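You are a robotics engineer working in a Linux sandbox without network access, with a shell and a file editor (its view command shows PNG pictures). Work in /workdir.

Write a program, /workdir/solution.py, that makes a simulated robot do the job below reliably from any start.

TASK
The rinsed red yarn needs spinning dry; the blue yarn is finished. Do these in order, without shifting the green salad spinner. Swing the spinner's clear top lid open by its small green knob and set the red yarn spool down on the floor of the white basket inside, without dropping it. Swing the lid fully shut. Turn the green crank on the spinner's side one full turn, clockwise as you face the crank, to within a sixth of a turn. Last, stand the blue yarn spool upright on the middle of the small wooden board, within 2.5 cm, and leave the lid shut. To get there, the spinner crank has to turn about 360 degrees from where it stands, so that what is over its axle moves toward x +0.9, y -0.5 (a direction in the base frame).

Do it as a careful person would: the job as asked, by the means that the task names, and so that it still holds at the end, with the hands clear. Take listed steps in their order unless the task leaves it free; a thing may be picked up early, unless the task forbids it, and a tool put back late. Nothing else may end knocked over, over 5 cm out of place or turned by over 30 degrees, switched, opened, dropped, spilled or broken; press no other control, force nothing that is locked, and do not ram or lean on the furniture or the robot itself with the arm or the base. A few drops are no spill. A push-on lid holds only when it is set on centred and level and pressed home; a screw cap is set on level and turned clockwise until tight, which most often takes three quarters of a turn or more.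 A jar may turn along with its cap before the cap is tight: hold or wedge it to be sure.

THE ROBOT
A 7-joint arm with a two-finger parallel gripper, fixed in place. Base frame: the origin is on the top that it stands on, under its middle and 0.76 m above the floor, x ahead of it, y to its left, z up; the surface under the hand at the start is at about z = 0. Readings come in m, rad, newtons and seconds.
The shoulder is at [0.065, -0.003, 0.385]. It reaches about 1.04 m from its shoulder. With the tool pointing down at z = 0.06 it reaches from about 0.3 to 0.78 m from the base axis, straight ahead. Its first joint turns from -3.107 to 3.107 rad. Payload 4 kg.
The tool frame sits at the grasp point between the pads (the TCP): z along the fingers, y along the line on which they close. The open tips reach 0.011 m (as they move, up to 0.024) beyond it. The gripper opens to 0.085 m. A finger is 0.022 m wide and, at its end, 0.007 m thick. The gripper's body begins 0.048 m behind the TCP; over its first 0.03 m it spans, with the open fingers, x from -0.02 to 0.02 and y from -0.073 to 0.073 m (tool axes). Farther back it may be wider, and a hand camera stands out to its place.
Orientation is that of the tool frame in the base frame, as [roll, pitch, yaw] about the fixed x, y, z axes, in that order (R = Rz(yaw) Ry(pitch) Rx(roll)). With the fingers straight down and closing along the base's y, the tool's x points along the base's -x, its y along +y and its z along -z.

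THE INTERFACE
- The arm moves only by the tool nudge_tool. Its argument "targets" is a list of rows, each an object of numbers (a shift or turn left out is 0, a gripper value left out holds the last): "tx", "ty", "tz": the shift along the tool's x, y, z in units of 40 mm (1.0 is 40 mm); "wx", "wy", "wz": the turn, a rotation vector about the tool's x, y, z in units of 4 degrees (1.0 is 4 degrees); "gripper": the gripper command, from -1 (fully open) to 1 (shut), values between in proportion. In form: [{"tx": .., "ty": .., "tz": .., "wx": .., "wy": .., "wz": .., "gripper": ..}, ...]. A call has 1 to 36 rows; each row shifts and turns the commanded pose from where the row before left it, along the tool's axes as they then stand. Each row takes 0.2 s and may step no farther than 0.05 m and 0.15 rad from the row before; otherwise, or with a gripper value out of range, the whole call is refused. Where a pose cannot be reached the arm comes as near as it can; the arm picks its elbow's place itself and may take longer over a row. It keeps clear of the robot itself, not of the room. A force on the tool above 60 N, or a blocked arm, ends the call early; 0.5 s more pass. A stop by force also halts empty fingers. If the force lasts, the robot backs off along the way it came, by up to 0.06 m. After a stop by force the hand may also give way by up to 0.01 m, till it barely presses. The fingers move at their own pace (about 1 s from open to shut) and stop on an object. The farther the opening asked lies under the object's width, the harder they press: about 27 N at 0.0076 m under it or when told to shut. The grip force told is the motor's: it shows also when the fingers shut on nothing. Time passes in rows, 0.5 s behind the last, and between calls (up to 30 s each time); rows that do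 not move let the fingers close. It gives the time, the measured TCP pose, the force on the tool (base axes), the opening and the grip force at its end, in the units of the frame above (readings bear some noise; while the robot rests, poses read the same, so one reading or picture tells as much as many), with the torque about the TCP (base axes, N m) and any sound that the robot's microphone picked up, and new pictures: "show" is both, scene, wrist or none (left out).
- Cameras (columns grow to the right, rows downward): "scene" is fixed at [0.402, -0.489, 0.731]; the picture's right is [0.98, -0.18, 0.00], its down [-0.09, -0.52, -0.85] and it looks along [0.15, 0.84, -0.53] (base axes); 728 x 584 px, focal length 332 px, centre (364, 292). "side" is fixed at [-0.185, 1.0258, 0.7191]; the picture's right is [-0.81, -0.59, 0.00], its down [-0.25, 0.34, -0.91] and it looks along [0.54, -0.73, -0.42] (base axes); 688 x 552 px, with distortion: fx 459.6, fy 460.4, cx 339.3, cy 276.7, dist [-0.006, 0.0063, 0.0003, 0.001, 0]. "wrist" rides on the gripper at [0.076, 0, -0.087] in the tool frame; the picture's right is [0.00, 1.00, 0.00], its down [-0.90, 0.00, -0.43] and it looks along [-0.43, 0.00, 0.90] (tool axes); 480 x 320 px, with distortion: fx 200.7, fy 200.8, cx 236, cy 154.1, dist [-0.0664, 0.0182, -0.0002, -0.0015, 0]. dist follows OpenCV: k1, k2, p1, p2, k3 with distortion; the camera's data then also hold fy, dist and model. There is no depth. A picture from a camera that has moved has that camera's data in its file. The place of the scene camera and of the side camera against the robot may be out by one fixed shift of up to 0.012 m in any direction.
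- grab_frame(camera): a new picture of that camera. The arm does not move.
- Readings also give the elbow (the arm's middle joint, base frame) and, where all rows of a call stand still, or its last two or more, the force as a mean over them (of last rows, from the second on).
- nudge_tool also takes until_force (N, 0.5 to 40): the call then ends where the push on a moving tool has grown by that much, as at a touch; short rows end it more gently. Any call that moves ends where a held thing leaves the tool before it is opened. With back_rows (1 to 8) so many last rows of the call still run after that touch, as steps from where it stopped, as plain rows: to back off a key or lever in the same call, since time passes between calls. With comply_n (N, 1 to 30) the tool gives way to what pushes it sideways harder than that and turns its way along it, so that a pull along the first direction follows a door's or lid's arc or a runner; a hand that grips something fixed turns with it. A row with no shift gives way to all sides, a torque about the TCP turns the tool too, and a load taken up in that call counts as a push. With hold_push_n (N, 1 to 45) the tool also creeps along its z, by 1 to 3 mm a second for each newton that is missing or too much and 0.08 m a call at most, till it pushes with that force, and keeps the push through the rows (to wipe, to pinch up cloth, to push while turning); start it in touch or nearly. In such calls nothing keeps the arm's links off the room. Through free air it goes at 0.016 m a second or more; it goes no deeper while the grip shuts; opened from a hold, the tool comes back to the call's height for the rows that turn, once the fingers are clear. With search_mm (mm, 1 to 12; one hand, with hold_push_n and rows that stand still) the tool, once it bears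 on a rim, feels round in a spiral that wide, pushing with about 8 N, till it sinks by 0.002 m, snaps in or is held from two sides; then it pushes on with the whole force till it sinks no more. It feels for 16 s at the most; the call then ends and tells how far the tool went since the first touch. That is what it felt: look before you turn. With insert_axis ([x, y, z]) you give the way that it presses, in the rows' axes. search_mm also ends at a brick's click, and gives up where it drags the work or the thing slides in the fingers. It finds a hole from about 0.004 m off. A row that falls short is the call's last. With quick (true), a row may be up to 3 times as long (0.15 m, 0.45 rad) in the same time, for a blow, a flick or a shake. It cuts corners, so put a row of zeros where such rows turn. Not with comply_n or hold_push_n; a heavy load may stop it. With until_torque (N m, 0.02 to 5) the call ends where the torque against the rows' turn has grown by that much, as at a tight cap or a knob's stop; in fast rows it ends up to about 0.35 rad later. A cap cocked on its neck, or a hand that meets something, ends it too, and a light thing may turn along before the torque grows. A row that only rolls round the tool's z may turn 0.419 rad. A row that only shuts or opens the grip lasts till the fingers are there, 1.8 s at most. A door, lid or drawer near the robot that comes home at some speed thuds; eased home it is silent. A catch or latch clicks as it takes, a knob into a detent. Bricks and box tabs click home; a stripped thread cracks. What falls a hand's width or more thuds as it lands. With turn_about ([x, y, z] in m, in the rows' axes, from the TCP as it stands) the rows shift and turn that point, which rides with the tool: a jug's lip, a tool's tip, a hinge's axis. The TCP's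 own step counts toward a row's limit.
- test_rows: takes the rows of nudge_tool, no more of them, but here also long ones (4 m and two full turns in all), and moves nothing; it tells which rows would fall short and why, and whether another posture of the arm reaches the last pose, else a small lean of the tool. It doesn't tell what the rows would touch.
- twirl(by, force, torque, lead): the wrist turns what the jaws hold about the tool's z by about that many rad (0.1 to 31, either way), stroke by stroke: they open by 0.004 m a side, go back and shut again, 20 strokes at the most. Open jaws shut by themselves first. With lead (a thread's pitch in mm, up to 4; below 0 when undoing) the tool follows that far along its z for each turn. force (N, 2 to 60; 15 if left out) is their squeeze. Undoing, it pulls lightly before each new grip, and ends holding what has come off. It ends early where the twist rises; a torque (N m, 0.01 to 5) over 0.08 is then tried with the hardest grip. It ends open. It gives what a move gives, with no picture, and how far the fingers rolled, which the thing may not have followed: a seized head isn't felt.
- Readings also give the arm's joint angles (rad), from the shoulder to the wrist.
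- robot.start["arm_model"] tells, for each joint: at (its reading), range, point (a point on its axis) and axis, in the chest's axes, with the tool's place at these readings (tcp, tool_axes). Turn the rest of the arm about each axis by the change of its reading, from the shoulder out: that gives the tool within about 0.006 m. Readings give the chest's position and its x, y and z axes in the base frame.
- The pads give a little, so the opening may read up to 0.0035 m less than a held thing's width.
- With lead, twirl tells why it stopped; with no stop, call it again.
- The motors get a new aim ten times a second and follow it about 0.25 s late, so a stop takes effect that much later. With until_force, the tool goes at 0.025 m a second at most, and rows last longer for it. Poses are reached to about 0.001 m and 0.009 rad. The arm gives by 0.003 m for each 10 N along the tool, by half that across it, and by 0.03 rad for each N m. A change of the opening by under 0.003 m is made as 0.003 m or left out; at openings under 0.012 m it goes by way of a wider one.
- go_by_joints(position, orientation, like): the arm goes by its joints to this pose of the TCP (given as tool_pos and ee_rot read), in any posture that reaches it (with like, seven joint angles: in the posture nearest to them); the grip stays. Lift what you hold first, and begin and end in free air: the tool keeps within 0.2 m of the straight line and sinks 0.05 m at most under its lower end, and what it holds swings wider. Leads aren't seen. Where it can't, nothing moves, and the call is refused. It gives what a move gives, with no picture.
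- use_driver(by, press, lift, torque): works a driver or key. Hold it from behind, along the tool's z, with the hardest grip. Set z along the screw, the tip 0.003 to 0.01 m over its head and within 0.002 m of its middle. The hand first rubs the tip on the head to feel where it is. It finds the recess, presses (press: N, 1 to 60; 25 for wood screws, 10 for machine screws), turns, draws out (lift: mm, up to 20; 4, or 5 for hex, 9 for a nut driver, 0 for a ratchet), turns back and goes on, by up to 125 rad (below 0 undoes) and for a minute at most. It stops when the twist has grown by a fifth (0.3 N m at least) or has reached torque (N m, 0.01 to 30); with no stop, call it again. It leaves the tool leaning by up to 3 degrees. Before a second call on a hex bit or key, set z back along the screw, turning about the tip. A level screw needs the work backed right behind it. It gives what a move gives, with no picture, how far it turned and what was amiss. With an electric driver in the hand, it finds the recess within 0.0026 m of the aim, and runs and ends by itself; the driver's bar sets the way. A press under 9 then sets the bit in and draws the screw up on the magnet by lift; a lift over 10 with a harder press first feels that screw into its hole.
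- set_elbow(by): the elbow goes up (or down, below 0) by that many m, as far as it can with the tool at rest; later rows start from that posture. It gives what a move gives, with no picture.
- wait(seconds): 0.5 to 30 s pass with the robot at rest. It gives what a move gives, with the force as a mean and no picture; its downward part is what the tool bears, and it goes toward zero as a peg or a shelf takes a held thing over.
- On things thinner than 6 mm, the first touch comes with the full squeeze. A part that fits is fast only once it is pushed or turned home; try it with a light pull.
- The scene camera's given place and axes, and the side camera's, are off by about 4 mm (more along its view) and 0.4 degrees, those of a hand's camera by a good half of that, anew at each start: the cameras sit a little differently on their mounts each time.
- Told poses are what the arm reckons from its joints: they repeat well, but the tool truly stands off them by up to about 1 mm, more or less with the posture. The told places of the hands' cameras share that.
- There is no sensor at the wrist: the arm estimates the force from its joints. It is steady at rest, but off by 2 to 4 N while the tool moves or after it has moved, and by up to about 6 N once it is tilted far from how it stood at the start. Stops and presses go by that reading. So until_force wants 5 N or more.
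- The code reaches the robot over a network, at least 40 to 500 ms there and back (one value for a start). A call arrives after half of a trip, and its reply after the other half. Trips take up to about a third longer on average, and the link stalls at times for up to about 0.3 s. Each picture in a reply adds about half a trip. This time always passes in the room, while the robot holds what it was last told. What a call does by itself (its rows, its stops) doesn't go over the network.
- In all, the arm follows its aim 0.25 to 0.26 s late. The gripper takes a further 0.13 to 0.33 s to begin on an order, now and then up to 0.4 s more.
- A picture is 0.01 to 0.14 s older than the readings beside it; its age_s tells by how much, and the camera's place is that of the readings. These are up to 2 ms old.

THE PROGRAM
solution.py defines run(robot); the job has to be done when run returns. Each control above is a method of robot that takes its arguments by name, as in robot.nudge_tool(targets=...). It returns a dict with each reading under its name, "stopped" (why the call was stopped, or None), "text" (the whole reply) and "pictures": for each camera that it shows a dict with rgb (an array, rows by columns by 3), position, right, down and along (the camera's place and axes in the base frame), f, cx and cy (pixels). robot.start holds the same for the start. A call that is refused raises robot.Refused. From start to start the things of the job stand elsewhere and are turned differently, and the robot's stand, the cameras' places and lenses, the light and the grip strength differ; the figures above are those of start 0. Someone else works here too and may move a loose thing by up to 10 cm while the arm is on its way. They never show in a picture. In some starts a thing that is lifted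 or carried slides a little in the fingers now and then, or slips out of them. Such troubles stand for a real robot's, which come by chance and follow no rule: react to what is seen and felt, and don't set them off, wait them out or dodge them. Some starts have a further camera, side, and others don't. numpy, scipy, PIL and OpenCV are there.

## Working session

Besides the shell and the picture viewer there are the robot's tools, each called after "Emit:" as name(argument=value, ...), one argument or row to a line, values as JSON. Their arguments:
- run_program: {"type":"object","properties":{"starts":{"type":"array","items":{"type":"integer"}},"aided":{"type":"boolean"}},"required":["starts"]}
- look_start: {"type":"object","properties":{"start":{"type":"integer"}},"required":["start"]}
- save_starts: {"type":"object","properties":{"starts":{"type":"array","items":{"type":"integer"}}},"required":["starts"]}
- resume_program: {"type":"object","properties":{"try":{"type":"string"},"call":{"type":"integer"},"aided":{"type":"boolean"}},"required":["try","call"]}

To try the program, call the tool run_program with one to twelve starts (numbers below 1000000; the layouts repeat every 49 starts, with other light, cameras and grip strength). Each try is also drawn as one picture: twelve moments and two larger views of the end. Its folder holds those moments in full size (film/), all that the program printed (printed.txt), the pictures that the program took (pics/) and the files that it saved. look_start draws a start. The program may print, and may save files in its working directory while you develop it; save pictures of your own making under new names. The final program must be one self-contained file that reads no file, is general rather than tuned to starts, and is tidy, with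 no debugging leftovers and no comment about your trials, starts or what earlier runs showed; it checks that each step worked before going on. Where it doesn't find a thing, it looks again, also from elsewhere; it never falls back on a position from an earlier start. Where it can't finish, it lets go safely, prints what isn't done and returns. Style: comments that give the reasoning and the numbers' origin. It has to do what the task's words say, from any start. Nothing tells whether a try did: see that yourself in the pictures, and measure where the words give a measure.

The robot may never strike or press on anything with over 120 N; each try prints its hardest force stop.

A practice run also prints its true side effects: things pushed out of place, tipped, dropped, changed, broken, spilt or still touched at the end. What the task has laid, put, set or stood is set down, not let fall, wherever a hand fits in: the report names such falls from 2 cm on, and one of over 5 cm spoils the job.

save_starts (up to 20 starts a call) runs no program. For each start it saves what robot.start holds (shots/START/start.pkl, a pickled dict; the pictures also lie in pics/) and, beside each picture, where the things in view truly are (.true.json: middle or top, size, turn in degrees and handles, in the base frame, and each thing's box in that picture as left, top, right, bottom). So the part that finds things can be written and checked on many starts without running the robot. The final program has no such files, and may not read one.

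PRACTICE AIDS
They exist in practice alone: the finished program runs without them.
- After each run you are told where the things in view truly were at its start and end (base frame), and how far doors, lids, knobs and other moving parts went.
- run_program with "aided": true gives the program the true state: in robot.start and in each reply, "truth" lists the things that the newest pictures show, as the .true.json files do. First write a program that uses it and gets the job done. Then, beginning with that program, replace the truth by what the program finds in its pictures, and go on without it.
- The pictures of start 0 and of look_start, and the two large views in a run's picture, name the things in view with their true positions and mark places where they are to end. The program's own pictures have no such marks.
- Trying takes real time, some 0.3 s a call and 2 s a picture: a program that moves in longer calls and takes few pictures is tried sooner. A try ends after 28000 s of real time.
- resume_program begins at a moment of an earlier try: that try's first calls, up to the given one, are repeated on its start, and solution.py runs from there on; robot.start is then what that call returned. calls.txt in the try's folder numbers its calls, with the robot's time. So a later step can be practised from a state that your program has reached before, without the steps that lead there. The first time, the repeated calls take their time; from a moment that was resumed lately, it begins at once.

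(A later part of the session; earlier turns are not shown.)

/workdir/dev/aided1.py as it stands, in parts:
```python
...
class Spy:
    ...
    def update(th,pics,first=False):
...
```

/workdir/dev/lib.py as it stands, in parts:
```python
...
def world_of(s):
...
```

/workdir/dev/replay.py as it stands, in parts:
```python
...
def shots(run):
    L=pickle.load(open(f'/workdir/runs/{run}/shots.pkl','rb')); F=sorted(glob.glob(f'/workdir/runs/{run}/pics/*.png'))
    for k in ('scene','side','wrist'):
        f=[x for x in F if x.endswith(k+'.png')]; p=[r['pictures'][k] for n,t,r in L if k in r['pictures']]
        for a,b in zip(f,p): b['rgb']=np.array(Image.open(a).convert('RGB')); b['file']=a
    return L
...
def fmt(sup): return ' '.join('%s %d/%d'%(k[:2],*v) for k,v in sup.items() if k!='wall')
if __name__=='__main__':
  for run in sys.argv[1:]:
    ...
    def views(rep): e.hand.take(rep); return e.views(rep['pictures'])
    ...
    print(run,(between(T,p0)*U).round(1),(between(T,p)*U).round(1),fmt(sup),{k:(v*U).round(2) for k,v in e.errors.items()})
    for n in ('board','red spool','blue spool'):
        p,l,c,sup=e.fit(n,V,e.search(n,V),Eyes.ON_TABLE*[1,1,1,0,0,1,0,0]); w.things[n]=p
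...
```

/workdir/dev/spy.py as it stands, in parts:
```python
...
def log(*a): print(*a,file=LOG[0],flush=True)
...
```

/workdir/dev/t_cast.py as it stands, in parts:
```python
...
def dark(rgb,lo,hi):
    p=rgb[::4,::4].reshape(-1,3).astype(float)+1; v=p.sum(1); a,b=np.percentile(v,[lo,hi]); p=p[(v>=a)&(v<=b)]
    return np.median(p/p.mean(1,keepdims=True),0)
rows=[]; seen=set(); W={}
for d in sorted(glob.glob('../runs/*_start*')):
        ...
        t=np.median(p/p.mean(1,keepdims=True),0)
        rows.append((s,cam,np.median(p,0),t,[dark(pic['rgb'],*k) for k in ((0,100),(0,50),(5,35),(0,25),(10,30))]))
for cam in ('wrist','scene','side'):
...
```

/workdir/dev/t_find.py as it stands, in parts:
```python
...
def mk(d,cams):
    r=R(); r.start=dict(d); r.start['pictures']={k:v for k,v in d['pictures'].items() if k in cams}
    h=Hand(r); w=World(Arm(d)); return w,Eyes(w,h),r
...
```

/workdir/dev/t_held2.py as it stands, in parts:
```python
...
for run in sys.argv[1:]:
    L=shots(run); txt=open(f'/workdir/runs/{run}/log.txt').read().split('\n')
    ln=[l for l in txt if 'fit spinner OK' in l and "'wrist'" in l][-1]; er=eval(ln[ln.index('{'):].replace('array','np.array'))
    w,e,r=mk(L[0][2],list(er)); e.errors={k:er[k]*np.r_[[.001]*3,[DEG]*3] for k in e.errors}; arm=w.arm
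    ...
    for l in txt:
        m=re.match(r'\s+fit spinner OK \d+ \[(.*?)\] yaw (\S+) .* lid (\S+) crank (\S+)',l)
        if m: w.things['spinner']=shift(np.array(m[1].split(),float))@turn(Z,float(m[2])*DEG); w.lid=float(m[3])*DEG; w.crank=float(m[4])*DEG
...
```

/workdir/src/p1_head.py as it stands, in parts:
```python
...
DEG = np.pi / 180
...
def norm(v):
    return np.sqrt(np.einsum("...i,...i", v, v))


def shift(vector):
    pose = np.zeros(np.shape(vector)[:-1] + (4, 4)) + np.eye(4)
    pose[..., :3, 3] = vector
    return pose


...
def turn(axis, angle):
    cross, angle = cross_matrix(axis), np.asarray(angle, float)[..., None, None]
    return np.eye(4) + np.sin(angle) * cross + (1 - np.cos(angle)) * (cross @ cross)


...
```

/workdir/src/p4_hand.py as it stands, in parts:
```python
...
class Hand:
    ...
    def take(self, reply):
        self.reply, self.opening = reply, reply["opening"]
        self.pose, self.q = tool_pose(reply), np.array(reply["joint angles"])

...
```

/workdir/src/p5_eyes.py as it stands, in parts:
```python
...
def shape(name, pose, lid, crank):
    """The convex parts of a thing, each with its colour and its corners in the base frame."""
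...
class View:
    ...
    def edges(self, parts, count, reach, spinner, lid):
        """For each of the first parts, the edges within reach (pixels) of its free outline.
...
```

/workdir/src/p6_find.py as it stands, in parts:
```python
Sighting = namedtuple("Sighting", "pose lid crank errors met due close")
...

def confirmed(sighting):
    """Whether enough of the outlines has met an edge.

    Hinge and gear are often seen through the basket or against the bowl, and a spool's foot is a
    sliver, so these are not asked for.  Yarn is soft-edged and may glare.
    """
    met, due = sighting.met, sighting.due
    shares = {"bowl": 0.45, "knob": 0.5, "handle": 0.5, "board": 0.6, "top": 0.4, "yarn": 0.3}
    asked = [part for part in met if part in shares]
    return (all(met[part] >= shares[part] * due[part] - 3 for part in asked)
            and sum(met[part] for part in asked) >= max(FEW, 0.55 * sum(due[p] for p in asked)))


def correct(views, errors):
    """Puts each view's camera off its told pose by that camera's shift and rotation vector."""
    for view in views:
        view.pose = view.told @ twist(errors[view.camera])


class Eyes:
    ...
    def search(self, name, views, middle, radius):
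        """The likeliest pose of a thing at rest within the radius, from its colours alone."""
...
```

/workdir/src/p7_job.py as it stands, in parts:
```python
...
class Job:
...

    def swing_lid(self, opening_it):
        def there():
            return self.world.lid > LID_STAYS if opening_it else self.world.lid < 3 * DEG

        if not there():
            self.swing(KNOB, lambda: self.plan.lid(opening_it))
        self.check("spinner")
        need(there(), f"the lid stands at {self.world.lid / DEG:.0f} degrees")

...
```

```bash
cd /workdir/dev && python - <<'E'
import glob,numpy as np,cv2
from PIL import Image
ds=[d for d in sorted(glob.glob('../runs/*_start*')) if d.split('start')[1].isdigit() and int(d.split('start')[1])%49==29]
print(ds)
ims=[np.array(Image.open(d+'/pics/000_wrist.png').convert('RGB')) for d in ds]
pts={'table':(100,150),'table2':(400,130),'board':(370,40),'flange':(302,87),'basket':(245,178),'arm':(60,90),'floor':(200,260),'bowl':(240,131),'blue':(310,180),'finger':(240,305)}
for d,im in zip(ds,ims):
    b=cv2.blur(im,(3,3)); print(d[-10:],' '.join(f'{k}{tuple(b[y,x].tolist())}' for k,(x,y) in pts.items()))
Image.fromarray(np.hstack(ims[-4:])).save('/tmp/l29.png')
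for n,P in (('007',{'blue':(140,22),'blue2':(128,28),'flange':(128,40),'table':(60,60),'basket':(240,50),'hinge':(150,40)}),('038',{'blue':(76,181),'blue2':(75,186),'flange':(65,184),'table':(40,150)}),('048',{'blue':(192,101),'blue2':(197,100),'table':(160,80)}),('123',{'blue':(96,115),'blue2':(88,110),'flange':(80,128),'basket':(236,70),'red':(236,160),'top':(236,230),'table':(430,250)})):
    im=np.array(Image.open(f'../runs/040_start30066/pics/{n}_wrist.png').convert('RGB')); print(n,{k:tuple(im[y,x].tolist()) for k,(x,y) in P.items()})
E
```

```text
['../runs/019_start29', '../runs/023_start296724', '../runs/033_start11250', '../runs/040_start30066']
19_start29 table(94, 91, 100) table2(94, 89, 97) board(212, 160, 98) flange(130, 108, 92) basket(238, 236, 220) arm(254, 254, 254) floor(255, 255, 255) bowl(84, 92, 65) blue(114, 124, 141) finger(38, 32, 28)
tart296724 table(98, 94, 100) table2(101, 97, 104) board(97, 90, 93) flange(236, 236, 219) basket(112, 111, 117) arm(93, 89, 96) floor(244, 229, 202) bowl(102, 100, 104) blue(116, 114, 121) finger(49, 45, 42)
start11250 table(126, 117, 130) table2(118, 110, 119) board(117, 106, 116) flange(226, 226, 209) basket(145, 139, 149) arm(114, 106, 116) floor(183, 136, 97) bowl(254, 252, 234) blue(145, 138, 150) finger(54, 47, 43)
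start30066 table(122, 87, 73) table2(127, 88, 74) board(255, 168, 83) flange(253, 159, 77) basket(254, 221, 166) arm(255, 238, 202) floor(255, 236, 189) bowl(67, 66, 21) blue(62, 62, 65) finger(54, 32, 19)
007 {'blue': (133, 150, 189), 'blue2': (255, 227, 170), 'flange': (255, 193, 99), 'table': (151, 105, 86), 'basket': (255, 235, 176), 'hinge': (159, 190, 53)}
038 {'blue': (120, 127, 157), 'blue2': (70, 74, 63), 'flange': (255, 181, 92), 'table': (131, 92, 78)}
048 {'blue': (80, 75, 69), 'blue2': (153, 132, 131), 'table': (117, 81, 70)}
123 {'blue': (102, 108, 130), 'blue2': (216, 193, 199), 'flange': (254, 184, 95), 'basket': (255, 223, 169), 'red': (255, 132, 111), 'top': (191, 108, 51), 'table': (38, 24, 20)}
```

View /tmp/l29.png

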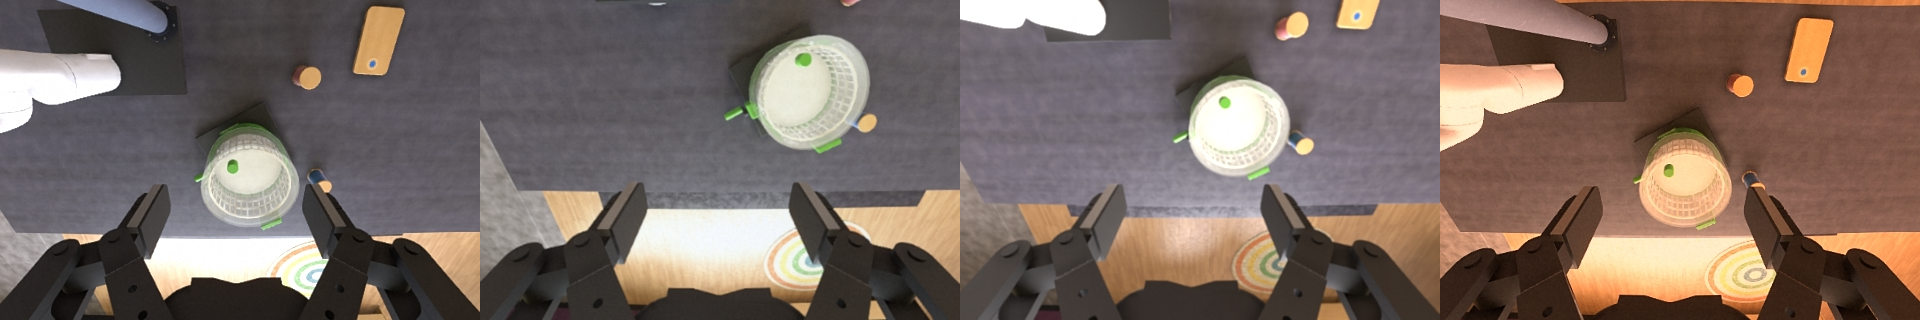

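```bash
cd /workdir/dev && python - <<'E'
s=open('t_cast.py').read()
s=s.replace("rows=[];","""def mode(rgb,share,n):
    p=np.log(cv2.resize(rgb,None,fx=1/8,fy=1/8,interpolation=cv2.INTER_AREA).reshape(-1,3)+1.0); lv=p.mean(1,keepdims=True)
    t=(p-lv)[lv[:,0]<=np.percentile(lv,share)]
    for _ in range(n): t=t[norm(t-np.median(t,0)).argsort()[:len(t)//2]]
    return np.exp(t.mean(0))
def dens(rgb,share,r):
    p=np.log(cv2.resize(rgb,(48,36),interpolation=cv2.INTER_AREA).reshape(-1,3)+1.0); lv=p.mean(1,keepdims=True)
    t=(p-lv)[lv[:,0]<=np.percentile(lv,share)]
    return np.exp(t[(norm(t[:,None]-t)<r).sum(1).argmax()])
rows=[];""")
s=s.replace("[dark(pic['rgb'],*k) for k in ((0,100),(0,50),(5,35),(0,25),(10,30))]","[mode(pic['rgb'],*k) for k in ((50,3),(100,3))]+[dens(pic['rgb'],*k) for k in ((50,.02),(50,.04),(70,.03),(100,.03))]")
open('t_cast2.py','w').write(s)
E
python t_cast2.py | grep -v warmest
```

```text
wrist 199 log r/b pct [-0.122 -0.094 -0.008  0.047  0.102  0.217  0.585] green [-0.094 -0.067 -0.036 -0.002  0.036] level [ 54.     83.833 134.667]
   est 0 [-0.245 -0.089 -0.009  0.085  0.137] [-0.071  0.004  0.059]
   est 1 [-0.262 -0.114 -0.037  0.064  0.118] [-0.079 -0.002  0.06 ]
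   est 2 [-0.251 -0.116 -0.026  0.045  0.161] [-0.078  0.001  0.063]
   est 3 [-0.245 -0.093 -0.025  0.052  0.134] [-0.056  0.012  0.051]
   est 4 [-0.275 -0.139 -0.052  0.004  0.116] [-0.064  0.006  0.033]
   est 5 [-0.288 -0.165 -0.066 -0.003  0.536] [-0.058  0.007  0.097]
scene 199 log r/b pct [-0.336 -0.104 -0.009  0.046  0.103  0.204  0.376] green [-0.11  -0.066 -0.035 -0.005  0.01 ] level [ 44.833  64.5   125.667]
   est 0 [-0.174 -0.116 -0.035  0.037  0.083] [-0.073 -0.003  0.035]
   est 1 [-0.114 -0.076  0.002  0.121  0.474] [-0.02   0.027  0.188]
   est 2 [-0.271 -0.133 -0.047  0.035  0.658] [-0.07  -0.004  0.108]
   est 3 [-0.176 -0.124 -0.036  0.022  0.621] [-0.07   0.004  0.11 ]
   est 4 [-0.188 -0.123 -0.046  0.535  0.647] [-0.06   0.001  0.197]
   est 5 [-0.2   -0.123 -0.041  0.101  0.641] [-0.06   0.012  0.169]
side 199 log r/b pct [-0.149 -0.109 -0.016  0.029  0.094  0.187  0.275] green [-0.081 -0.064 -0.036 -0.004  0.017] level [ 48.167  67.167 122.833]
   est 0 [-0.156 -0.078 -0.024  0.091  0.346] [-0.027 -0.     0.076]
   est 1 [-0.087 -0.059  0.011  0.114  0.22 ] [-0.025  0.032  0.071]
   est 2 [-0.161 -0.105 -0.035  0.079  0.613] [-0.03  -0.001  0.096]
   est 3 [-0.154 -0.084 -0.026  0.073  0.299] [-0.026  0.004  0.058]
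   est 4 [-0.189 -0.116 -0.04   0.043  0.253] [-0.029  0.003  0.052]
   est 5 [-0.204 -0.109 -0.038  0.111  0.223] [-0.029  0.013  0.061]
```

```bash
cd /workdir/dev && cat > t_wb.py <<'E'
from replay import *
import re,collections
def tint(rgb):
    p=np.log(cv2.resize(rgb,None,fx=1/8,fy=1/8,interpolation=cv2.INTER_AREA).reshape(-1,3)+1.0); lv=p.mean(1,keepdims=True)
    t=(p-lv)[lv[:,0]<=np.median(lv)]
    for _ in range(3): t=t[norm(t-np.median(t,0)).argsort()[:len(t)//2]]
    return t.mean(0)
def lin(rgb,t): return (rgb/np.exp(t)).clip(0,255)
def rule(rgb,t):
    o=lin(rgb,t); return np.where(rgb>250,np.maximum(o,2*o[...,1:2]-o[...,::-1]),o).clip(0,255) if t.any() else o
def gam(rgb,t): return 255*(rgb/255)**(1/(1-t/1.15))
def soft(rgb,t): return rgb/np.exp(t*(1-(rgb/255)**4))
dead=lambda t,d:t-t.clip(-d,d)
VAR={'none':lambda r,t:r,'lin':lambda r,t:lin(r,dead(t,.07)),'rule':lambda r,t:rule(r,dead(t,.07)),'gam':lambda r,t:gam(r,dead(t,.07)),'gam0':gam,'rule0':rule}
def looks(run):
    L=shots(run); txt=open(f'/workdir/runs/{run}/log.txt').read().split('\n')
    ln=[l for l in txt if 'fit spinner OK' in l and "'wrist'" in l][-1]; er=eval(ln[ln.index('{'):].replace('array','np.array'))
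    w,e,r=mk(L[0][2],['wrist']); e.errors={'wrist':er['wrist']*np.r_[[.001]*3,[DEG]*3]}
    _,true=world_of(int(run.split('start')[1])%49); w.things.update(true.things); out=[]; n=0; tag=''
    def flush():
        reps=[rep for k,t,rep in L if n<k<=n+len(er) and 'wrist' in rep['pictures']]
        if reps and 'deliver' not in tag: out.append((reps[0],dict(w.things),w.lid,w.crank))
    for l in txt:
        m=re.match(r'\s+fit (spinner|board|\w+ spool) OK \d+ \[(.*?)\] yaw (\S+)',l)
        if m:
            w.things[m[1]]=shift(np.array(m[2].split(),float))@turn(Z,float(m[3])*DEG)
            if m[1]=='spinner': k=re.search(r'lid (\S+) crank (\S+)',l); w.lid=float(k[1])*DEG; w.crank=float(k[2])*DEG
        m=re.match(r'(\d+) (\S*) ',l)
        if m:
            if int(m[1])>n+1: flush()
            n=int(m[1]); tag=m[2]
        if 'swing_lid' in tag and w.lid<.1 and 'red spool' in w.things and w.things['red spool'][2,3]>w.table+.1: del w.things['red spool']
    return w,e,L,out
CAST={'own':(0,0,0),'warm':(.3,-.03,-.3),'cool':(-.3,0,.3),'green':(-.08,.16,-.08),'magenta':(.08,-.16,.08)}
if __name__=='__main__':
  tot=collections.defaultdict(lambda:np.zeros((4,3)))
  for run in sys.argv[2:]:
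    w,e,L,out=looks(run)
    for cast in sys.argv[1].split(','):
        spoil=lambda rgb:(rgb*np.exp(CAST[cast])).clip(0,255)
        t=tint(spoil(L[0][2]['pictures']['wrist']['rgb']))
        for rep,things,lid,crank in out[:26]:
            e.hand.take(rep); w.things=things; w.lid,w.crank=lid,crank; p=rep['pictures']['wrist']
            for k,f in VAR.items():
                V=e.views({'wrist':{**p,'rgb':f(spoil(p['rgb']),t)}}); correct(V,e.errors)
                for i,name in enumerate(('spinner','board','red spool','blue spool')):
                    if name not in things: continue
                    parts=shape(name,things[name],lid,crank); others=[q for o,at in things.items() if o!=name for q in shape(o,at,lid,crank).values()]
                    ed=dict(zip(parts,V[0].edges([*parts.values(),*others],len(parts),5,things['spinner'],lid)))
                    met={a:len(b[2]) for a,b in ed.items()}; due={a:b[3] for a,b in ed.items()}
                    tot[cast,k][i]+=[confirmed(Sighting(0,0,0,0,met,due,0)),sum(met.values()),met.get('yarn',0)]
  for k,v in tot.items(): print('%-8s%-6s'%k,'confirmed',v[:,0].astype(int),'points',v[:,1].astype(int),'yarn',v[2:,2].astype(int))
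E
export OMP_NUM_THREADS=1 OPENBLAS_NUM_THREADS=1
timeout 200 python t_wb.py own 040_start30066
(timeout 500 python t_wb.py own,warm,cool 039_start30037 039_start30039 039_start30046 039_start30048 039_start30052 040_start30063 040_start30067 040_start30070 > /tmp/wb0.txt & timeout 500 python t_wb.py green,magenta 039_start30037 039_start30039 039_start30046 039_start30048 039_start30052 040_start30063 040_start30067 040_start30070 > /tmp/wb1.txt; wait); echo; cat /tmp/wb0.txt /tmp/wb1.txt
```

```text
own     none   confirmed [19 12  6 10] points [1425  438  335  285] yarn [112  84]
own     lin    confirmed [21 12  7  9] points [1666  453  348  340] yarn [110 143]
own     rule   confirmed [21 14  9  9] points [1655  518  433  375] yarn [110 144]
own     gam    confirmed [20 15  9 10] points [1544  527  436  375] yarn [174 127]
own     gam0   confirmed [21 15  9 10] points [1557  526  438  376] yarn [175 126]
own     rule0  confirmed [23 15  7  8] points [1668  501  349  343] yarn [ 94 142]

own     none   confirmed [149  65  36  59] points [10510  3136  2192  3389] yarn [ 695 1197]
own     lin    confirmed [149  66  36  59] points [10585  3163  2212  3367] yarn [ 700 1192]
own     rule   confirmed [149  66  36  59] points [10589  3152  2209  3373] yarn [ 700 1192]
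own     gam    confirmed [149  65  36  59] points [10537  3163  2205  3395] yarn [ 700 1205]
own     gam0   confirmed [149  68  38  59] points [10601  3247  2210  3425] yarn [ 680 1237]
own     rule0  confirmed [148  67  39  57] points [10366  3185  2192  3280] yarn [ 670 1181]
warm    none   confirmed [135  49  34  14] points [8618 2496 1886 1890] yarn [593 132]
warm    lin    confirmed [147  49  33  43] points [10413  2504  1846  2715] yarn [ 600 1092]
warm    rule   confirmed [145  64  35  59] points [9949 3139 2067 3301] yarn [ 600 1091]
warm    gam    confirmed [140  66  38  54] points [9166 3262 2145 3151] yarn [708 953]
warm    gam0   confirmed [139  66  39  54] points [9274 3291 2145 3190] yarn [ 713 1038]
warm    rule0  confirmed [145  67  38  58] points [10192  3220  2121  3390] yarn [ 554 1182]
cool    none   confirmed [129   0   0   0] points [8260  177  157  904] yarn [ 98 898]
cool    lin    confirmed [144  57  32  42] points [9968 2919 1851 2649] yarn [ 566 1068]
cool    rule   confirmed [145  57  32  43] points [9882 2919 1849 2685] yarn [ 566 1104]
cool    gam    confirmed [141  10   3   9] points [9370 1046  775 1615] yarn [ 299 1055]
cool    gam0   confirmed [143  14  10  12] points [9599 1280  962 1871] yarn [ 352 1067]
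cool    rule0  confirmed [148  66  38  56] points [10330  3153  2148  3165] yarn [ 649 1182]
green   none   confirmed [99  9  3  1] points [7565  912  696  495] yarn [143 238]
green   lin    confirmed [132  55  25  38] points [9130 2614 1622 2319] yarn [357 886]
green   rule   confirmed [132  55  25  38] points [9130 2614 1622 2319] yarn [357 886]
green   gam    confirmed [104  14   7  13] points [7953 1182 1042 1459] yarn [309 753]
green   gam0   confirmed [116  25  18  24] points [8311 1619 1375 2040] yarn [ 449 1066]
green   rule0  confirmed [149  68  39  57] points [10329  3185  2165  3204] yarn [ 664 1182]
magenta none   confirmed [140  57  32  31] points [9124 2796 1693 1786] yarn [565 566]
magenta lin    confirmed [145  68  37  56] points [9997 3249 2163 3144] yarn [ 678 1142]
magenta rule   confirmed [145  68  37  56] points [9978 3271 2164 3150] yarn [ 679 1142]
magenta gam    confirmed [141  64  36  51] points [9560 3009 1980 2845] yarn [ 669 1038]
magenta gam0   confirmed [143  65  39  56] points [9639 3145 2097 3029] yarn [ 675 1109]
magenta rule0  confirmed [149  67  38  58] points [10400  3132  2196  3318] yarn [ 663 1181]
```

```bash
cd /workdir && ls && ls src dev && wc -l src/*.py && cat build.sh noside.sh && cat dev/t_wb.py
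```

```text
__pycache__
build.sh
common.py
dev
mont.py
noside.sh
old
pics
runs
shots
solution.py
src
start0
tab.py
dev:
aided1.py
base0.py
crop.py
dims.npy
e1.py
e2.py
e3.py
e4.py
e_cues.py
e_foot.py
e_hand.py
ed.py
fit0.py
fit1.py
inject.py
lib.py
mkinject.py
overlay.py
overlay2.py
par.sh
probe1.py
probe2.py
probe3.py
probe_start
replay.py
spy.py
sum.py
sum_lid.py
sum_reach.py
survey_only.py
t_20121.py
t_39.py
t_39b.py
t_39c.py
t_44.py
t_44b.py
t_45.py
t_45b.py
t_46.py
t_46b.py
t_6.py
t_6b.py
t_cal.py
t_cast.py
t_cast2.py
t_col.py
t_diag.py
t_elb.py
t_far.py
t_find.py
t_gap.py
t_hand.py
t_held.py
t_held2.py
t_link.py
t_loose.py
t_mast.py
t_null.py
t_plan0.py
t_plan1.py
t_plate.py
t_prof.py
t_reach.py
t_replay.py
t_score.py
t_search.py
t_seq.py
t_seq2.py
t_six.py
t_static.py
t_tab.py
t_tight.py
t_view.py
t_wb.py
t_why.py

src:
p1_head.py
p2_plan.py
p3_ways.py
p4_hand.py
p5_eyes.py
p6_find.py
p7_job.py
  185 src/p1_head.py
  327 src/p2_plan.py
  247 src/p3_ways.py
   69 src/p4_hand.py
  143 src/p5_eyes.py
  200 src/p6_find.py
  310 src/p7_job.py
 1481 total
#!/bin/bash
cd /workdir; python - "$1" <<'P'
import glob,sys
parts=[open(f).read().strip('\n') for f in sorted(glob.glob('src/p*.py'))]
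if sys.argv[1]=='spy': parts.append(open('dev/spy.py').read().strip('\n'))
open('solution.py','w').write('\n\n\n'.join(parts)+'\n')
P
python -m py_compile solution.py && wc -l solution.py
#!/bin/bash
./build.sh spy
cat >> solution.py <<'P'
_spy_init=Spy.__init__
def _two(s,robot):
    _spy_init(s,robot); s.start={**s.start,'pictures':{k:v for k,v in s.start['pictures'].items() if k!='side'}}
Spy.__init__=_two
P
from replay import *
import re,collections
def tint(rgb):
    p=np.log(cv2.resize(rgb,None,fx=1/8,fy=1/8,interpolation=cv2.INTER_AREA).reshape(-1,3)+1.0); lv=p.mean(1,keepdims=True)
    t=(p-lv)[lv[:,0]<=np.median(lv)]
    for _ in range(3): t=t[norm(t-np.median(t,0)).argsort()[:len(t)//2]]
    return t.mean(0)
def lin(rgb,t): return (rgb/np.exp(t)).clip(0,255)
def rule(rgb,t):
    o=lin(rgb,t); return np.where(rgb>250,np.maximum(o,2*o[...,1:2]-o[...,::-1]),o).clip(0,255) if t.any() else o
def gam(rgb,t): return 255*(rgb/255)**(1/(1-t/1.15))
def soft(rgb,t): return rgb/np.exp(t*(1-(rgb/255)**4))
dead=lambda t,d:t-t.clip(-d,d)
VAR={'none':lambda r,t:r,'lin':lambda r,t:lin(r,dead(t,.07)),'rule':lambda r,t:rule(r,dead(t,.07)),'gam':lambda r,t:gam(r,dead(t,.07)),'gam0':gam,'rule0':rule}
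def looks(run):
    L=shots(run); txt=open(f'/workdir/runs/{run}/log.txt').read().split('\n')
    ln=[l for l in txt if 'fit spinner OK' in l and "'wrist'" in l][-1]; er=eval(ln[ln.index('{'):].replace('array','np.array'))
    w,e,r=mk(L[0][2],['wrist']); e.errors={'wrist':er['wrist']*np.r_[[.001]*3,[DEG]*3]}
    _,true=world_of(int(run.split('start')[1])%49); w.things.update(true.things); out=[]; n=0; tag=''
    def flush():
        reps=[rep for k,t,rep in L if n<k<=n+len(er) and 'wrist' in rep['pictures']]
        if reps and 'deliver' not in tag: out.append((reps[0],dict(w.things),w.lid,w.crank))
    for l in txt:
        m=re.match(r'\s+fit (spinner|board|\w+ spool) OK \d+ \[(.*?)\] yaw (\S+)',l)
        if m:
            w.things[m[1]]=shift(np.array(m[2].split(),float))@turn(Z,float(m[3])*DEG)
            if m[1]=='spinner': k=re.search(r'lid (\S+) crank (\S+)',l); w.lid=float(k[1])*DEG; w.crank=float(k[2])*DEG
        m=re.match(r'(\d+) (\S*) ',l)
        if m:
            if int(m[1])>n+1: flush()
            n=int(m[1]); tag=m[2]
        if 'swing_lid' in tag and w.lid<.1 and 'red spool' in w.things and w.things['red spool'][2,3]>w.table+.1: del w.things['red spool']
    return w,e,L,out
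CAST={'own':(0,0,0),'warm':(.3,-.03,-.3),'cool':(-.3,0,.3),'green':(-.08,.16,-.08),'magenta':(.08,-.16,.08)}
if __name__=='__main__':
  tot=collections.defaultdict(lambda:np.zeros((4,3)))
  for run in sys.argv[2:]:
    w,e,L,out=looks(run)
    for cast in sys.argv[1].split(','):
        spoil=lambda rgb:(rgb*np.exp(CAST[cast])).clip(0,255)
        t=tint(spoil(L[0][2]['pictures']['wrist']['rgb']))
        for rep,things,lid,crank in out[:26]:
            e.hand.take(rep); w.things=things; w.lid,w.crank=lid,crank; p=rep['pictures']['wrist']
            for k,f in VAR.items():
                V=e.views({'wrist':{**p,'rgb':f(spoil(p['rgb']),t)}}); correct(V,e.errors)
                for i,name in enumerate(('spinner','board','red spool','blue spool')):
                    if name not in things: continue
                    parts=shape(name,things[name],lid,crank); others=[q for o,at in things.items() if o!=name for q in shape(o,at,lid,crank).values()]
                    ed=dict(zip(parts,V[0].edges([*parts.values(),*others],len(parts),5,things['spinner'],lid)))
                    met={a:len(b[2]) for a,b in ed.items()}; due={a:b[3] for a,b in ed.items()}
                    tot[cast,k][i]+=[confirmed(Sighting(0,0,0,0,met,due,0)),sum(met.values()),met.get('yarn',0)]
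  for k,v in tot.items(): print('%-8s%-6s'%k,'confirmed',v[:,0].astype(int),'points',v[:,1].astype(int),'yarn',v[2:,2].astype(int))
```

```bash
cd /workdir && cat src/p1_head.py src/p5_eyes.py
```

```text
"""Salad spinner job: open the lid, load the red spool, shut, crank once, shelve the blue spool.

The things are found by fitting their known shapes to outlines in the pictures.  The spinner
slides under a push of 2 to 4 N, which is less than the arm can feel, so every motion is planned
against a model of the arm and of the table, and each step is checked before the next begins.
Lengths are in m, angles in rad, and poses are 4 x 4 matrices (or arrays of them).
"""
import contextlib
import itertools
from collections import namedtuple

import cv2
import numpy as np
from scipy.ndimage import map_coordinates
from scipy.optimize import least_squares
from scipy.sparse.csgraph import dijkstra
from scipy.spatial.transform import Rotation

X, Y, Z = np.eye(3)
DEG = np.pi / 180
RANDOM = np.random.default_rng(0)       # shared, so that a search that is repeated tries new ways

# The spinner in its own frame: origin on the table under its axis, x towards the crank, y towards
# the hinge.  All sizes of things are those of their outlines in the pictures.
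WALL_RADIUS, RIM_HEIGHT, LID_TOP = 0.128, 0.243, 0.250
BASKET_RADIUS, BASKET_FLOOR = 0.098, 0.119
HINGE = np.array([0.0, 0.1355, 0.244])
KNOB_END, KNOB_RADIUS, KNOB_LENGTH = np.array([0.0, -0.0895, 0.274]), 0.013, 0.024
AXLE = np.array([0.0, 0.0, 0.094])
HANDLE_END, HANDLE_RADIUS, HANDLE_LENGTH = np.array([0.217, 0.0, 0.029]), 0.011, 0.062
SPOOL_RADIUS, SPOOL_HALF, YARN_RADIUS, FLANGE = 0.030, 0.045, 0.027, 0.006
BOARD_HALF, BOARD_TOP = (0.090, 0.055), 0.012
FULL_OPENING = 0.085


class Setback(Exception):
    """An attempt at a step has failed; the message says how."""


class NoRoom(Setback):
    """No way has been found for the arm; it has not moved."""


def need(condition, otherwise):
    if not condition:
        raise Setback(otherwise)


# ----------------------------------------------------------------------------------- geometry

def norm(v):
    return np.sqrt(np.einsum("...i,...i", v, v))


def shift(vector):
    pose = np.zeros(np.shape(vector)[:-1] + (4, 4)) + np.eye(4)
    pose[..., :3, 3] = vector
    return pose


def slide(axis, length):
    return shift(np.multiply.outer(length, axis))


def cross_matrix(axis):
    return np.pad(np.cross(np.eye(3), axis), (0, 1))


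def turn(axis, angle):
    cross, angle = cross_matrix(axis), np.asarray(angle, float)[..., None, None]
    return np.eye(4) + np.sin(angle) * cross + (1 - np.cos(angle)) * (cross @ cross)


# Fingers straight down, closing along y, camera towards -x.
DOWN = turn(Y, np.pi)


def twist(six):
    """The pose given by a shift and a rotation vector."""
    pose = shift(six[..., :3])
    pose[..., :3, :3] = Rotation.from_rotvec(six[..., 3:]).as_matrix()
    return pose


def between(first, second):
    """The shift and rotation vector that lead from one pose to another, in the first's axes."""
    step = np.linalg.inv(first) @ second
    return np.concatenate([origin(step), Rotation.from_matrix(step[..., :3, :3]).as_rotvec()], -1)


def near(first, second, length, angle):
    miss = between(first, second)
    return norm(miss[:3]) < length and norm(miss[3:]) < angle


def line(first, second, count):
    return first @ twist(np.linspace(0, 1, count)[:, None] * between(first, second))


def tool_pose(reply):
    return twist(np.r_[reply["tool_pos"], Rotation.from_euler("xyz", reply["ee_rot"]).as_rotvec()])


def camera_pose(picture):
    pose = shift(picture["position"])
    pose[:3, :3] = np.transpose([picture[axis] for axis in ("right", "down", "along")])
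    return pose


def origin(pose):
    return pose[..., :3, 3]


def place(pose, points):
    return points @ np.swapaxes(pose[..., :3, :3], -1, -2) + origin(pose)[..., None, :]


def local(pose, points):
    return (points - origin(pose)[..., None, :]) @ pose[..., :3, :3]


def swing(pivot, angle):
    """Lid and crank both turn about the spinner's -x: the lid opens, the crank goes clockwise."""
    return shift(pivot) @ turn(-X, angle) @ shift(-pivot)


def knob_pose(angle):
    """Knob and handle have their origin at their free end, and z out along their axis."""
    return swing(HINGE, angle) @ shift(KNOB_END)


def handle_pose(angle):
    return swing(AXLE, angle) @ shift(HANDLE_END) @ turn(Y, 90 * DEG)


def ring(radius, z, count=24):
    angle = np.linspace(0, 2 * np.pi, count, endpoint=False)
    return np.stack([radius * np.cos(angle), radius * np.sin(angle), np.full(count, z)], 1)


def cylinder(radius, bottom, top):
    return np.vstack([ring(radius, bottom), ring(radius, top)])


def box(xs, ys, zs):
    return np.array(list(itertools.product(xs, ys, zs)), float)


def outside(*excess):
    """Signed distance from a box or cylinder, given how far a point exceeds each of its bounds."""
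    deepest = np.maximum.reduce(excess)
    return np.where(deepest < 0, deepest, np.sqrt(sum(np.maximum(e, 0) ** 2 for e in excess)))


def past(value, low, high):
    return abs(value - (low + high) / 2) - (high - low) / 2


def from_box(p, *spans):
    return outside(*(past(p[..., i], *span) for i, span in enumerate(spans)))


def from_cylinder(p, radius, bottom, top):
    return outside(norm(p[..., :2]) - radius, past(p[..., 2], bottom, top))


def search(cost, low, high, count=1500, widest=np.inf):
    """The parameters within bounds with the least cost, and that cost.

    It tries count random samples, then ever closer ones round the best so far, from a tenth of
    each range or of widest on.  Cauchy's steps let single parameters leap while the others stay.
    """
    low, high = np.array(low, float), np.array(high, float)
    samples = RANDOM.uniform(low, high, (count, len(low)))
    kept, costs = np.empty((0, len(low))), np.empty(0)
    for spread in np.geomspace(0.1, 0.004, 11):
        batches = np.array_split(samples, 1 + len(samples) // 1000)
        costs = np.concatenate([costs] + [cost(*batch.T[..., None]) for batch in batches])
        kept = np.vstack([kept, samples])
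        order = costs.argsort()[:int(600 * spread)]
        kept, costs = kept[order], costs[order]
        samples = RANDOM.choice(kept, min(count // 12, 1000))
        steps = spread * np.minimum(high - low, widest) * RANDOM.standard_cauchy(samples.shape)
        samples = (samples + steps).clip(low, high)
    return kept[0], costs[0]
# --------------------------------------------------------------------------------------- seeing

# Each colour's hue, and how far off it a pixel no longer counts, in degrees.  The table and the
# basket are nearly grey: their chroma stays under FAINT (of 255), that of the things is above.
HUES = {"green": (102, 45), "wood": (34, 24), "red": (358, 20), "blue": (218, 24)}
FAINT = 18.0
# What a pixel shows that shows no part: the background, the arm, or it lies off the picture.
BACKGROUND, ARM, NOWHERE = -1, -2, -3


def sample(image, pixels, order):
    return map_coordinates(image, [pixels[..., 1], pixels[..., 0]], order=order, cval=NOWHERE)


def shape(name, pose, lid, crank):
    """The convex parts of a thing, each with its colour and its corners in the base frame."""
    if name == "board":
        corner = 0.012
        middles = box(*((corner - half, half - corner) for half in BOARD_HALF), (0, BOARD_TOP))
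        parts = {"board": ("wood", pose, (middles[:, None] + ring(corner, 0, 8)).reshape(-1, 3))}
    elif name == "spinner":
        parts = {
            "bowl": ("green", pose, np.vstack([ring(0.109, 0.0145), ring(0.1264, 0.106)])),
            "wall": ("white", pose, cylinder(WALL_RADIUS, 0.106, RIM_HEIGHT)),
            "hinge": ("green", pose, box((-0.03, 0.03), (0.127, 0.141), (0.201, 0.249))),
            "gear": ("green", pose, box((0.12, 0.14), (-0.024, 0.024), (0.072, 0.112))),
            "knob": ("green", pose @ knob_pose(lid), cylinder(KNOB_RADIUS, -KNOB_LENGTH, 0)),
            "handle": ("green", pose @ handle_pose(crank),
                       cylinder(HANDLE_RADIUS, -HANDLE_LENGTH, 0))}
    else:
        flange = cylinder(SPOOL_RADIUS, SPOOL_HALF - FLANGE, SPOOL_HALF)
        yarn = cylinder(YARN_RADIUS, FLANGE - SPOOL_HALF, SPOOL_HALF - FLANGE)
        parts = {"top": ("wood", pose, flange), "foot": ("wood", pose, -flange),
                 "yarn": (name.split()[0], pose, yarn)}
    return {part: (colour, place(at, corners)) for part, (colour, at, corners) in parts.items()}


class View:
    """A picture with its camera, and the spheres of the arm as it stood."""

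    BALL = box(*[(-1, 0.001, 1)] * 3) / norm(box(*[(-1, 0.001, 1)] * 3))[:, None]
    COMPASS = ring(1, 0, 8)[:, :2].T

    def __init__(self, camera, picture, spheres):
        self.camera, self.picture = camera, picture
        self.told = self.pose = camera_pose(picture)
        self.arm = spheres[:, None, :3] + spheres[:, None, 3:] * self.BALL
        rgb = cv2.GaussianBlur(picture["rgb"].astype(np.float32), (0, 0), 0.6)
        hue, chroma = cv2.cvtColor(rgb, cv2.COLOR_RGB2HSV)[..., 0], np.ptp(rgb, axis=2)
        self.strength = {
            colour: chroma * np.clip(2 - 2 * abs((hue - own + 180) % 360 - 180) / width, 0, 1)
            for colour, (own, width) in HUES.items()}
        # The table's darkest channel stays under 60, and the basket is twice as bright or more.
        self.strength["white"] = FAINT * (rgb.min(2) / 60).clip(0, 2)
        # Where even the darkest channel is nearly full, no colour has room to show.
        self.glare = np.float32(rgb.min(2) > 255 - 2 * FAINT)

    def project(self, points):
        picture, p = self.picture, local(self.pose, points)
        x, y = np.moveaxis(p[..., :2] / np.maximum(p[..., 2:], 0.005), -1, 0).clip(-5, 5)
        k1, k2, p1, p2, k3 = picture.get("dist", np.zeros(5))
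        r2 = np.minimum(x * x + y * y, 4)           # the lens model holds only near the picture
        scale = 1 + r2 * (k1 + r2 * (k2 + r2 * k3)) + 2 * (p1 * y + p2 * x)
        fx, fy = picture["f"], picture.get("fy", picture["f"])
        return np.stack([picture["cx"] + fx * (x * scale + p2 * r2),
                         picture["cy"] + fy * (y * scale + p1 * r2)], -1)

    def shows(self, colour, pixels):
        """From 0 to 1, how surely these pixels have the colour."""
        return np.clip(sample(self.strength[colour], pixels, 0) / FAINT - 1, 0, 1)

    def contrast(self, colour, corners):
        """The share of a part's outline that has the colour inside and not outside."""
        pixels = self.project(corners)
        rim = np.take_along_axis(pixels, (pixels @ self.COMPASS).argmax(-2)[..., None], -2)
        middle = rim.mean(-2, keepdims=True)
        rim = np.concatenate([rim, (rim + np.roll(rim, 1, -2)) / 2], -2) - middle
        # Big parts are probed 0.018 from their outline, small ones by a third of their size.
        step = min(0.3, 0.018 / norm(corners - corners.mean(-2, keepdims=True)).max()) * rim
        return (self.shows(colour, middle + rim - step)
                * (1 - self.shows(colour, middle + rim + step))).mean(-1)

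    def paint(self, parts):
        """The number of the part that each pixel should show."""
        canvas = np.full(self.picture["rgb"].shape[:2], BACKGROUND, np.float32)
        bodies = [*enumerate(corners for _, corners in parts), *((ARM, ball) for ball in self.arm)]
        for number, corners in sorted(bodies, key=lambda b: -norm(b[1] - origin(self.pose)).max()):
            if local(self.pose, corners)[:, 2].min() > 0.005:
                hull = cv2.convexHull(self.project(corners).round().astype(np.int32))
                cv2.fillConvexPoly(canvas, hull, number)
        return canvas

    def veiled(self, points, spinner, lid):
        """Which points are seen through the lid or the basket's wall; both may wash out colours."""
        def crossing(pose):
            p = local(pose @ slide(Z, RIM_HEIGHT), np.vstack([origin(self.pose), points]))
            share = p[0, 2] / (p[0, 2] - p[1:, 2:])
            return np.where(p[0, 2] * p[1:, 2] < 0, norm(p[0] + share * (p[1:] - p[0])), np.inf)

        in_basket = from_cylinder(local(spinner, points), BASKET_RADIUS, 0, RIM_HEIGHT) < 0
        return ((crossing(spinner @ swing(HINGE, lid)) < WALL_RADIUS)
                | in_basket & (crossing(spinner) > BASKET_RADIUS))

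    def edges(self, parts, count, reach, spinner, lid):
        """For each of the first parts, the edges within reach (pixels) of its free outline.

        Gives the outline's points as weights of the corners, their normals, where along each the
        edge lies, and how many points of the outline should have been seen.
        """
        canvas, found = self.paint(parts), []
        for number, (colour, corners) in enumerate(parts[:count]):
            pixels = self.project(corners)
            hull = cv2.convexHull(pixels.astype(np.float32), returnPoints=False)[:, 0]
            sides = pixels[np.roll(hull, -1)] - pixels[hull]
            ends = np.cumsum(norm(sides) + 1e-6)
            along = np.linspace(0, ends[-1], int(np.clip(ends[-1] / 3, 12, 80)), endpoint=False)
            k = np.searchsorted(ends, along)
            left = ((ends[k] - along) / (norm(sides[k]) + 1e-6))[:, None]
            own = np.eye(len(corners))
            weights = left * own[hull[k]] + (1 - left) * own[np.roll(hull, -1)[k]]
            normals = sides[k, ::-1] * [1, -1] / (norm(sides[k])[:, None] + 1e-6)
            outline = self.project(weights @ corners)

            def across(image, offsets, order):
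                return sample(image, outline[:, None] + offsets[:, None] * normals[:, None], order)

            inner, outer = across(canvas, np.array([-2, 3]), 0).T
            alike = [n for n, (other, _) in enumerate(parts) if other == colour]
            free = (inner == number) & ~np.isin(outer, alike + [ARM, NOWHERE]) & (colour in HUES)
            offsets = np.arange(-reach - 2, reach + 2.1, 0.5)
            f = across(self.strength.get(colour, canvas), offsets, 1)
            # The steepest fall of the colour, placed between the samples by a parabola.
            fall = f[:, 2:-6] + f[:, 3:-5] - f[:, 5:-3] - f[:, 6:-2]
            row, peak = np.arange(len(f)), fall[:, 1:-1].argmax(1) + 1
            before, top, after = (fall[row, peak + i] for i in (-1, 0, 1))
            shifted = (after - before) / np.maximum(4 * top - 2 * before - 2 * after, 1e-6)
            good = (free & (top >= np.maximum(before, after)) & (f.min(1) >= 0)
                    & (f[row, peak] > FAINT) & (f[row, peak + 8] < 0.5 * f[row, peak]))
            at = (outline * normals).sum(1) + offsets[4] + 0.5 * (peak + shifted)
            glaring = across(self.glare, np.array([-2]), 0)[:, 0] > 0
            due = good | free & ~glaring & ~self.veiled(weights @ corners, spinner, lid)
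            found.append((weights[good], normals[good], at[good], due.sum()))
        return found
```

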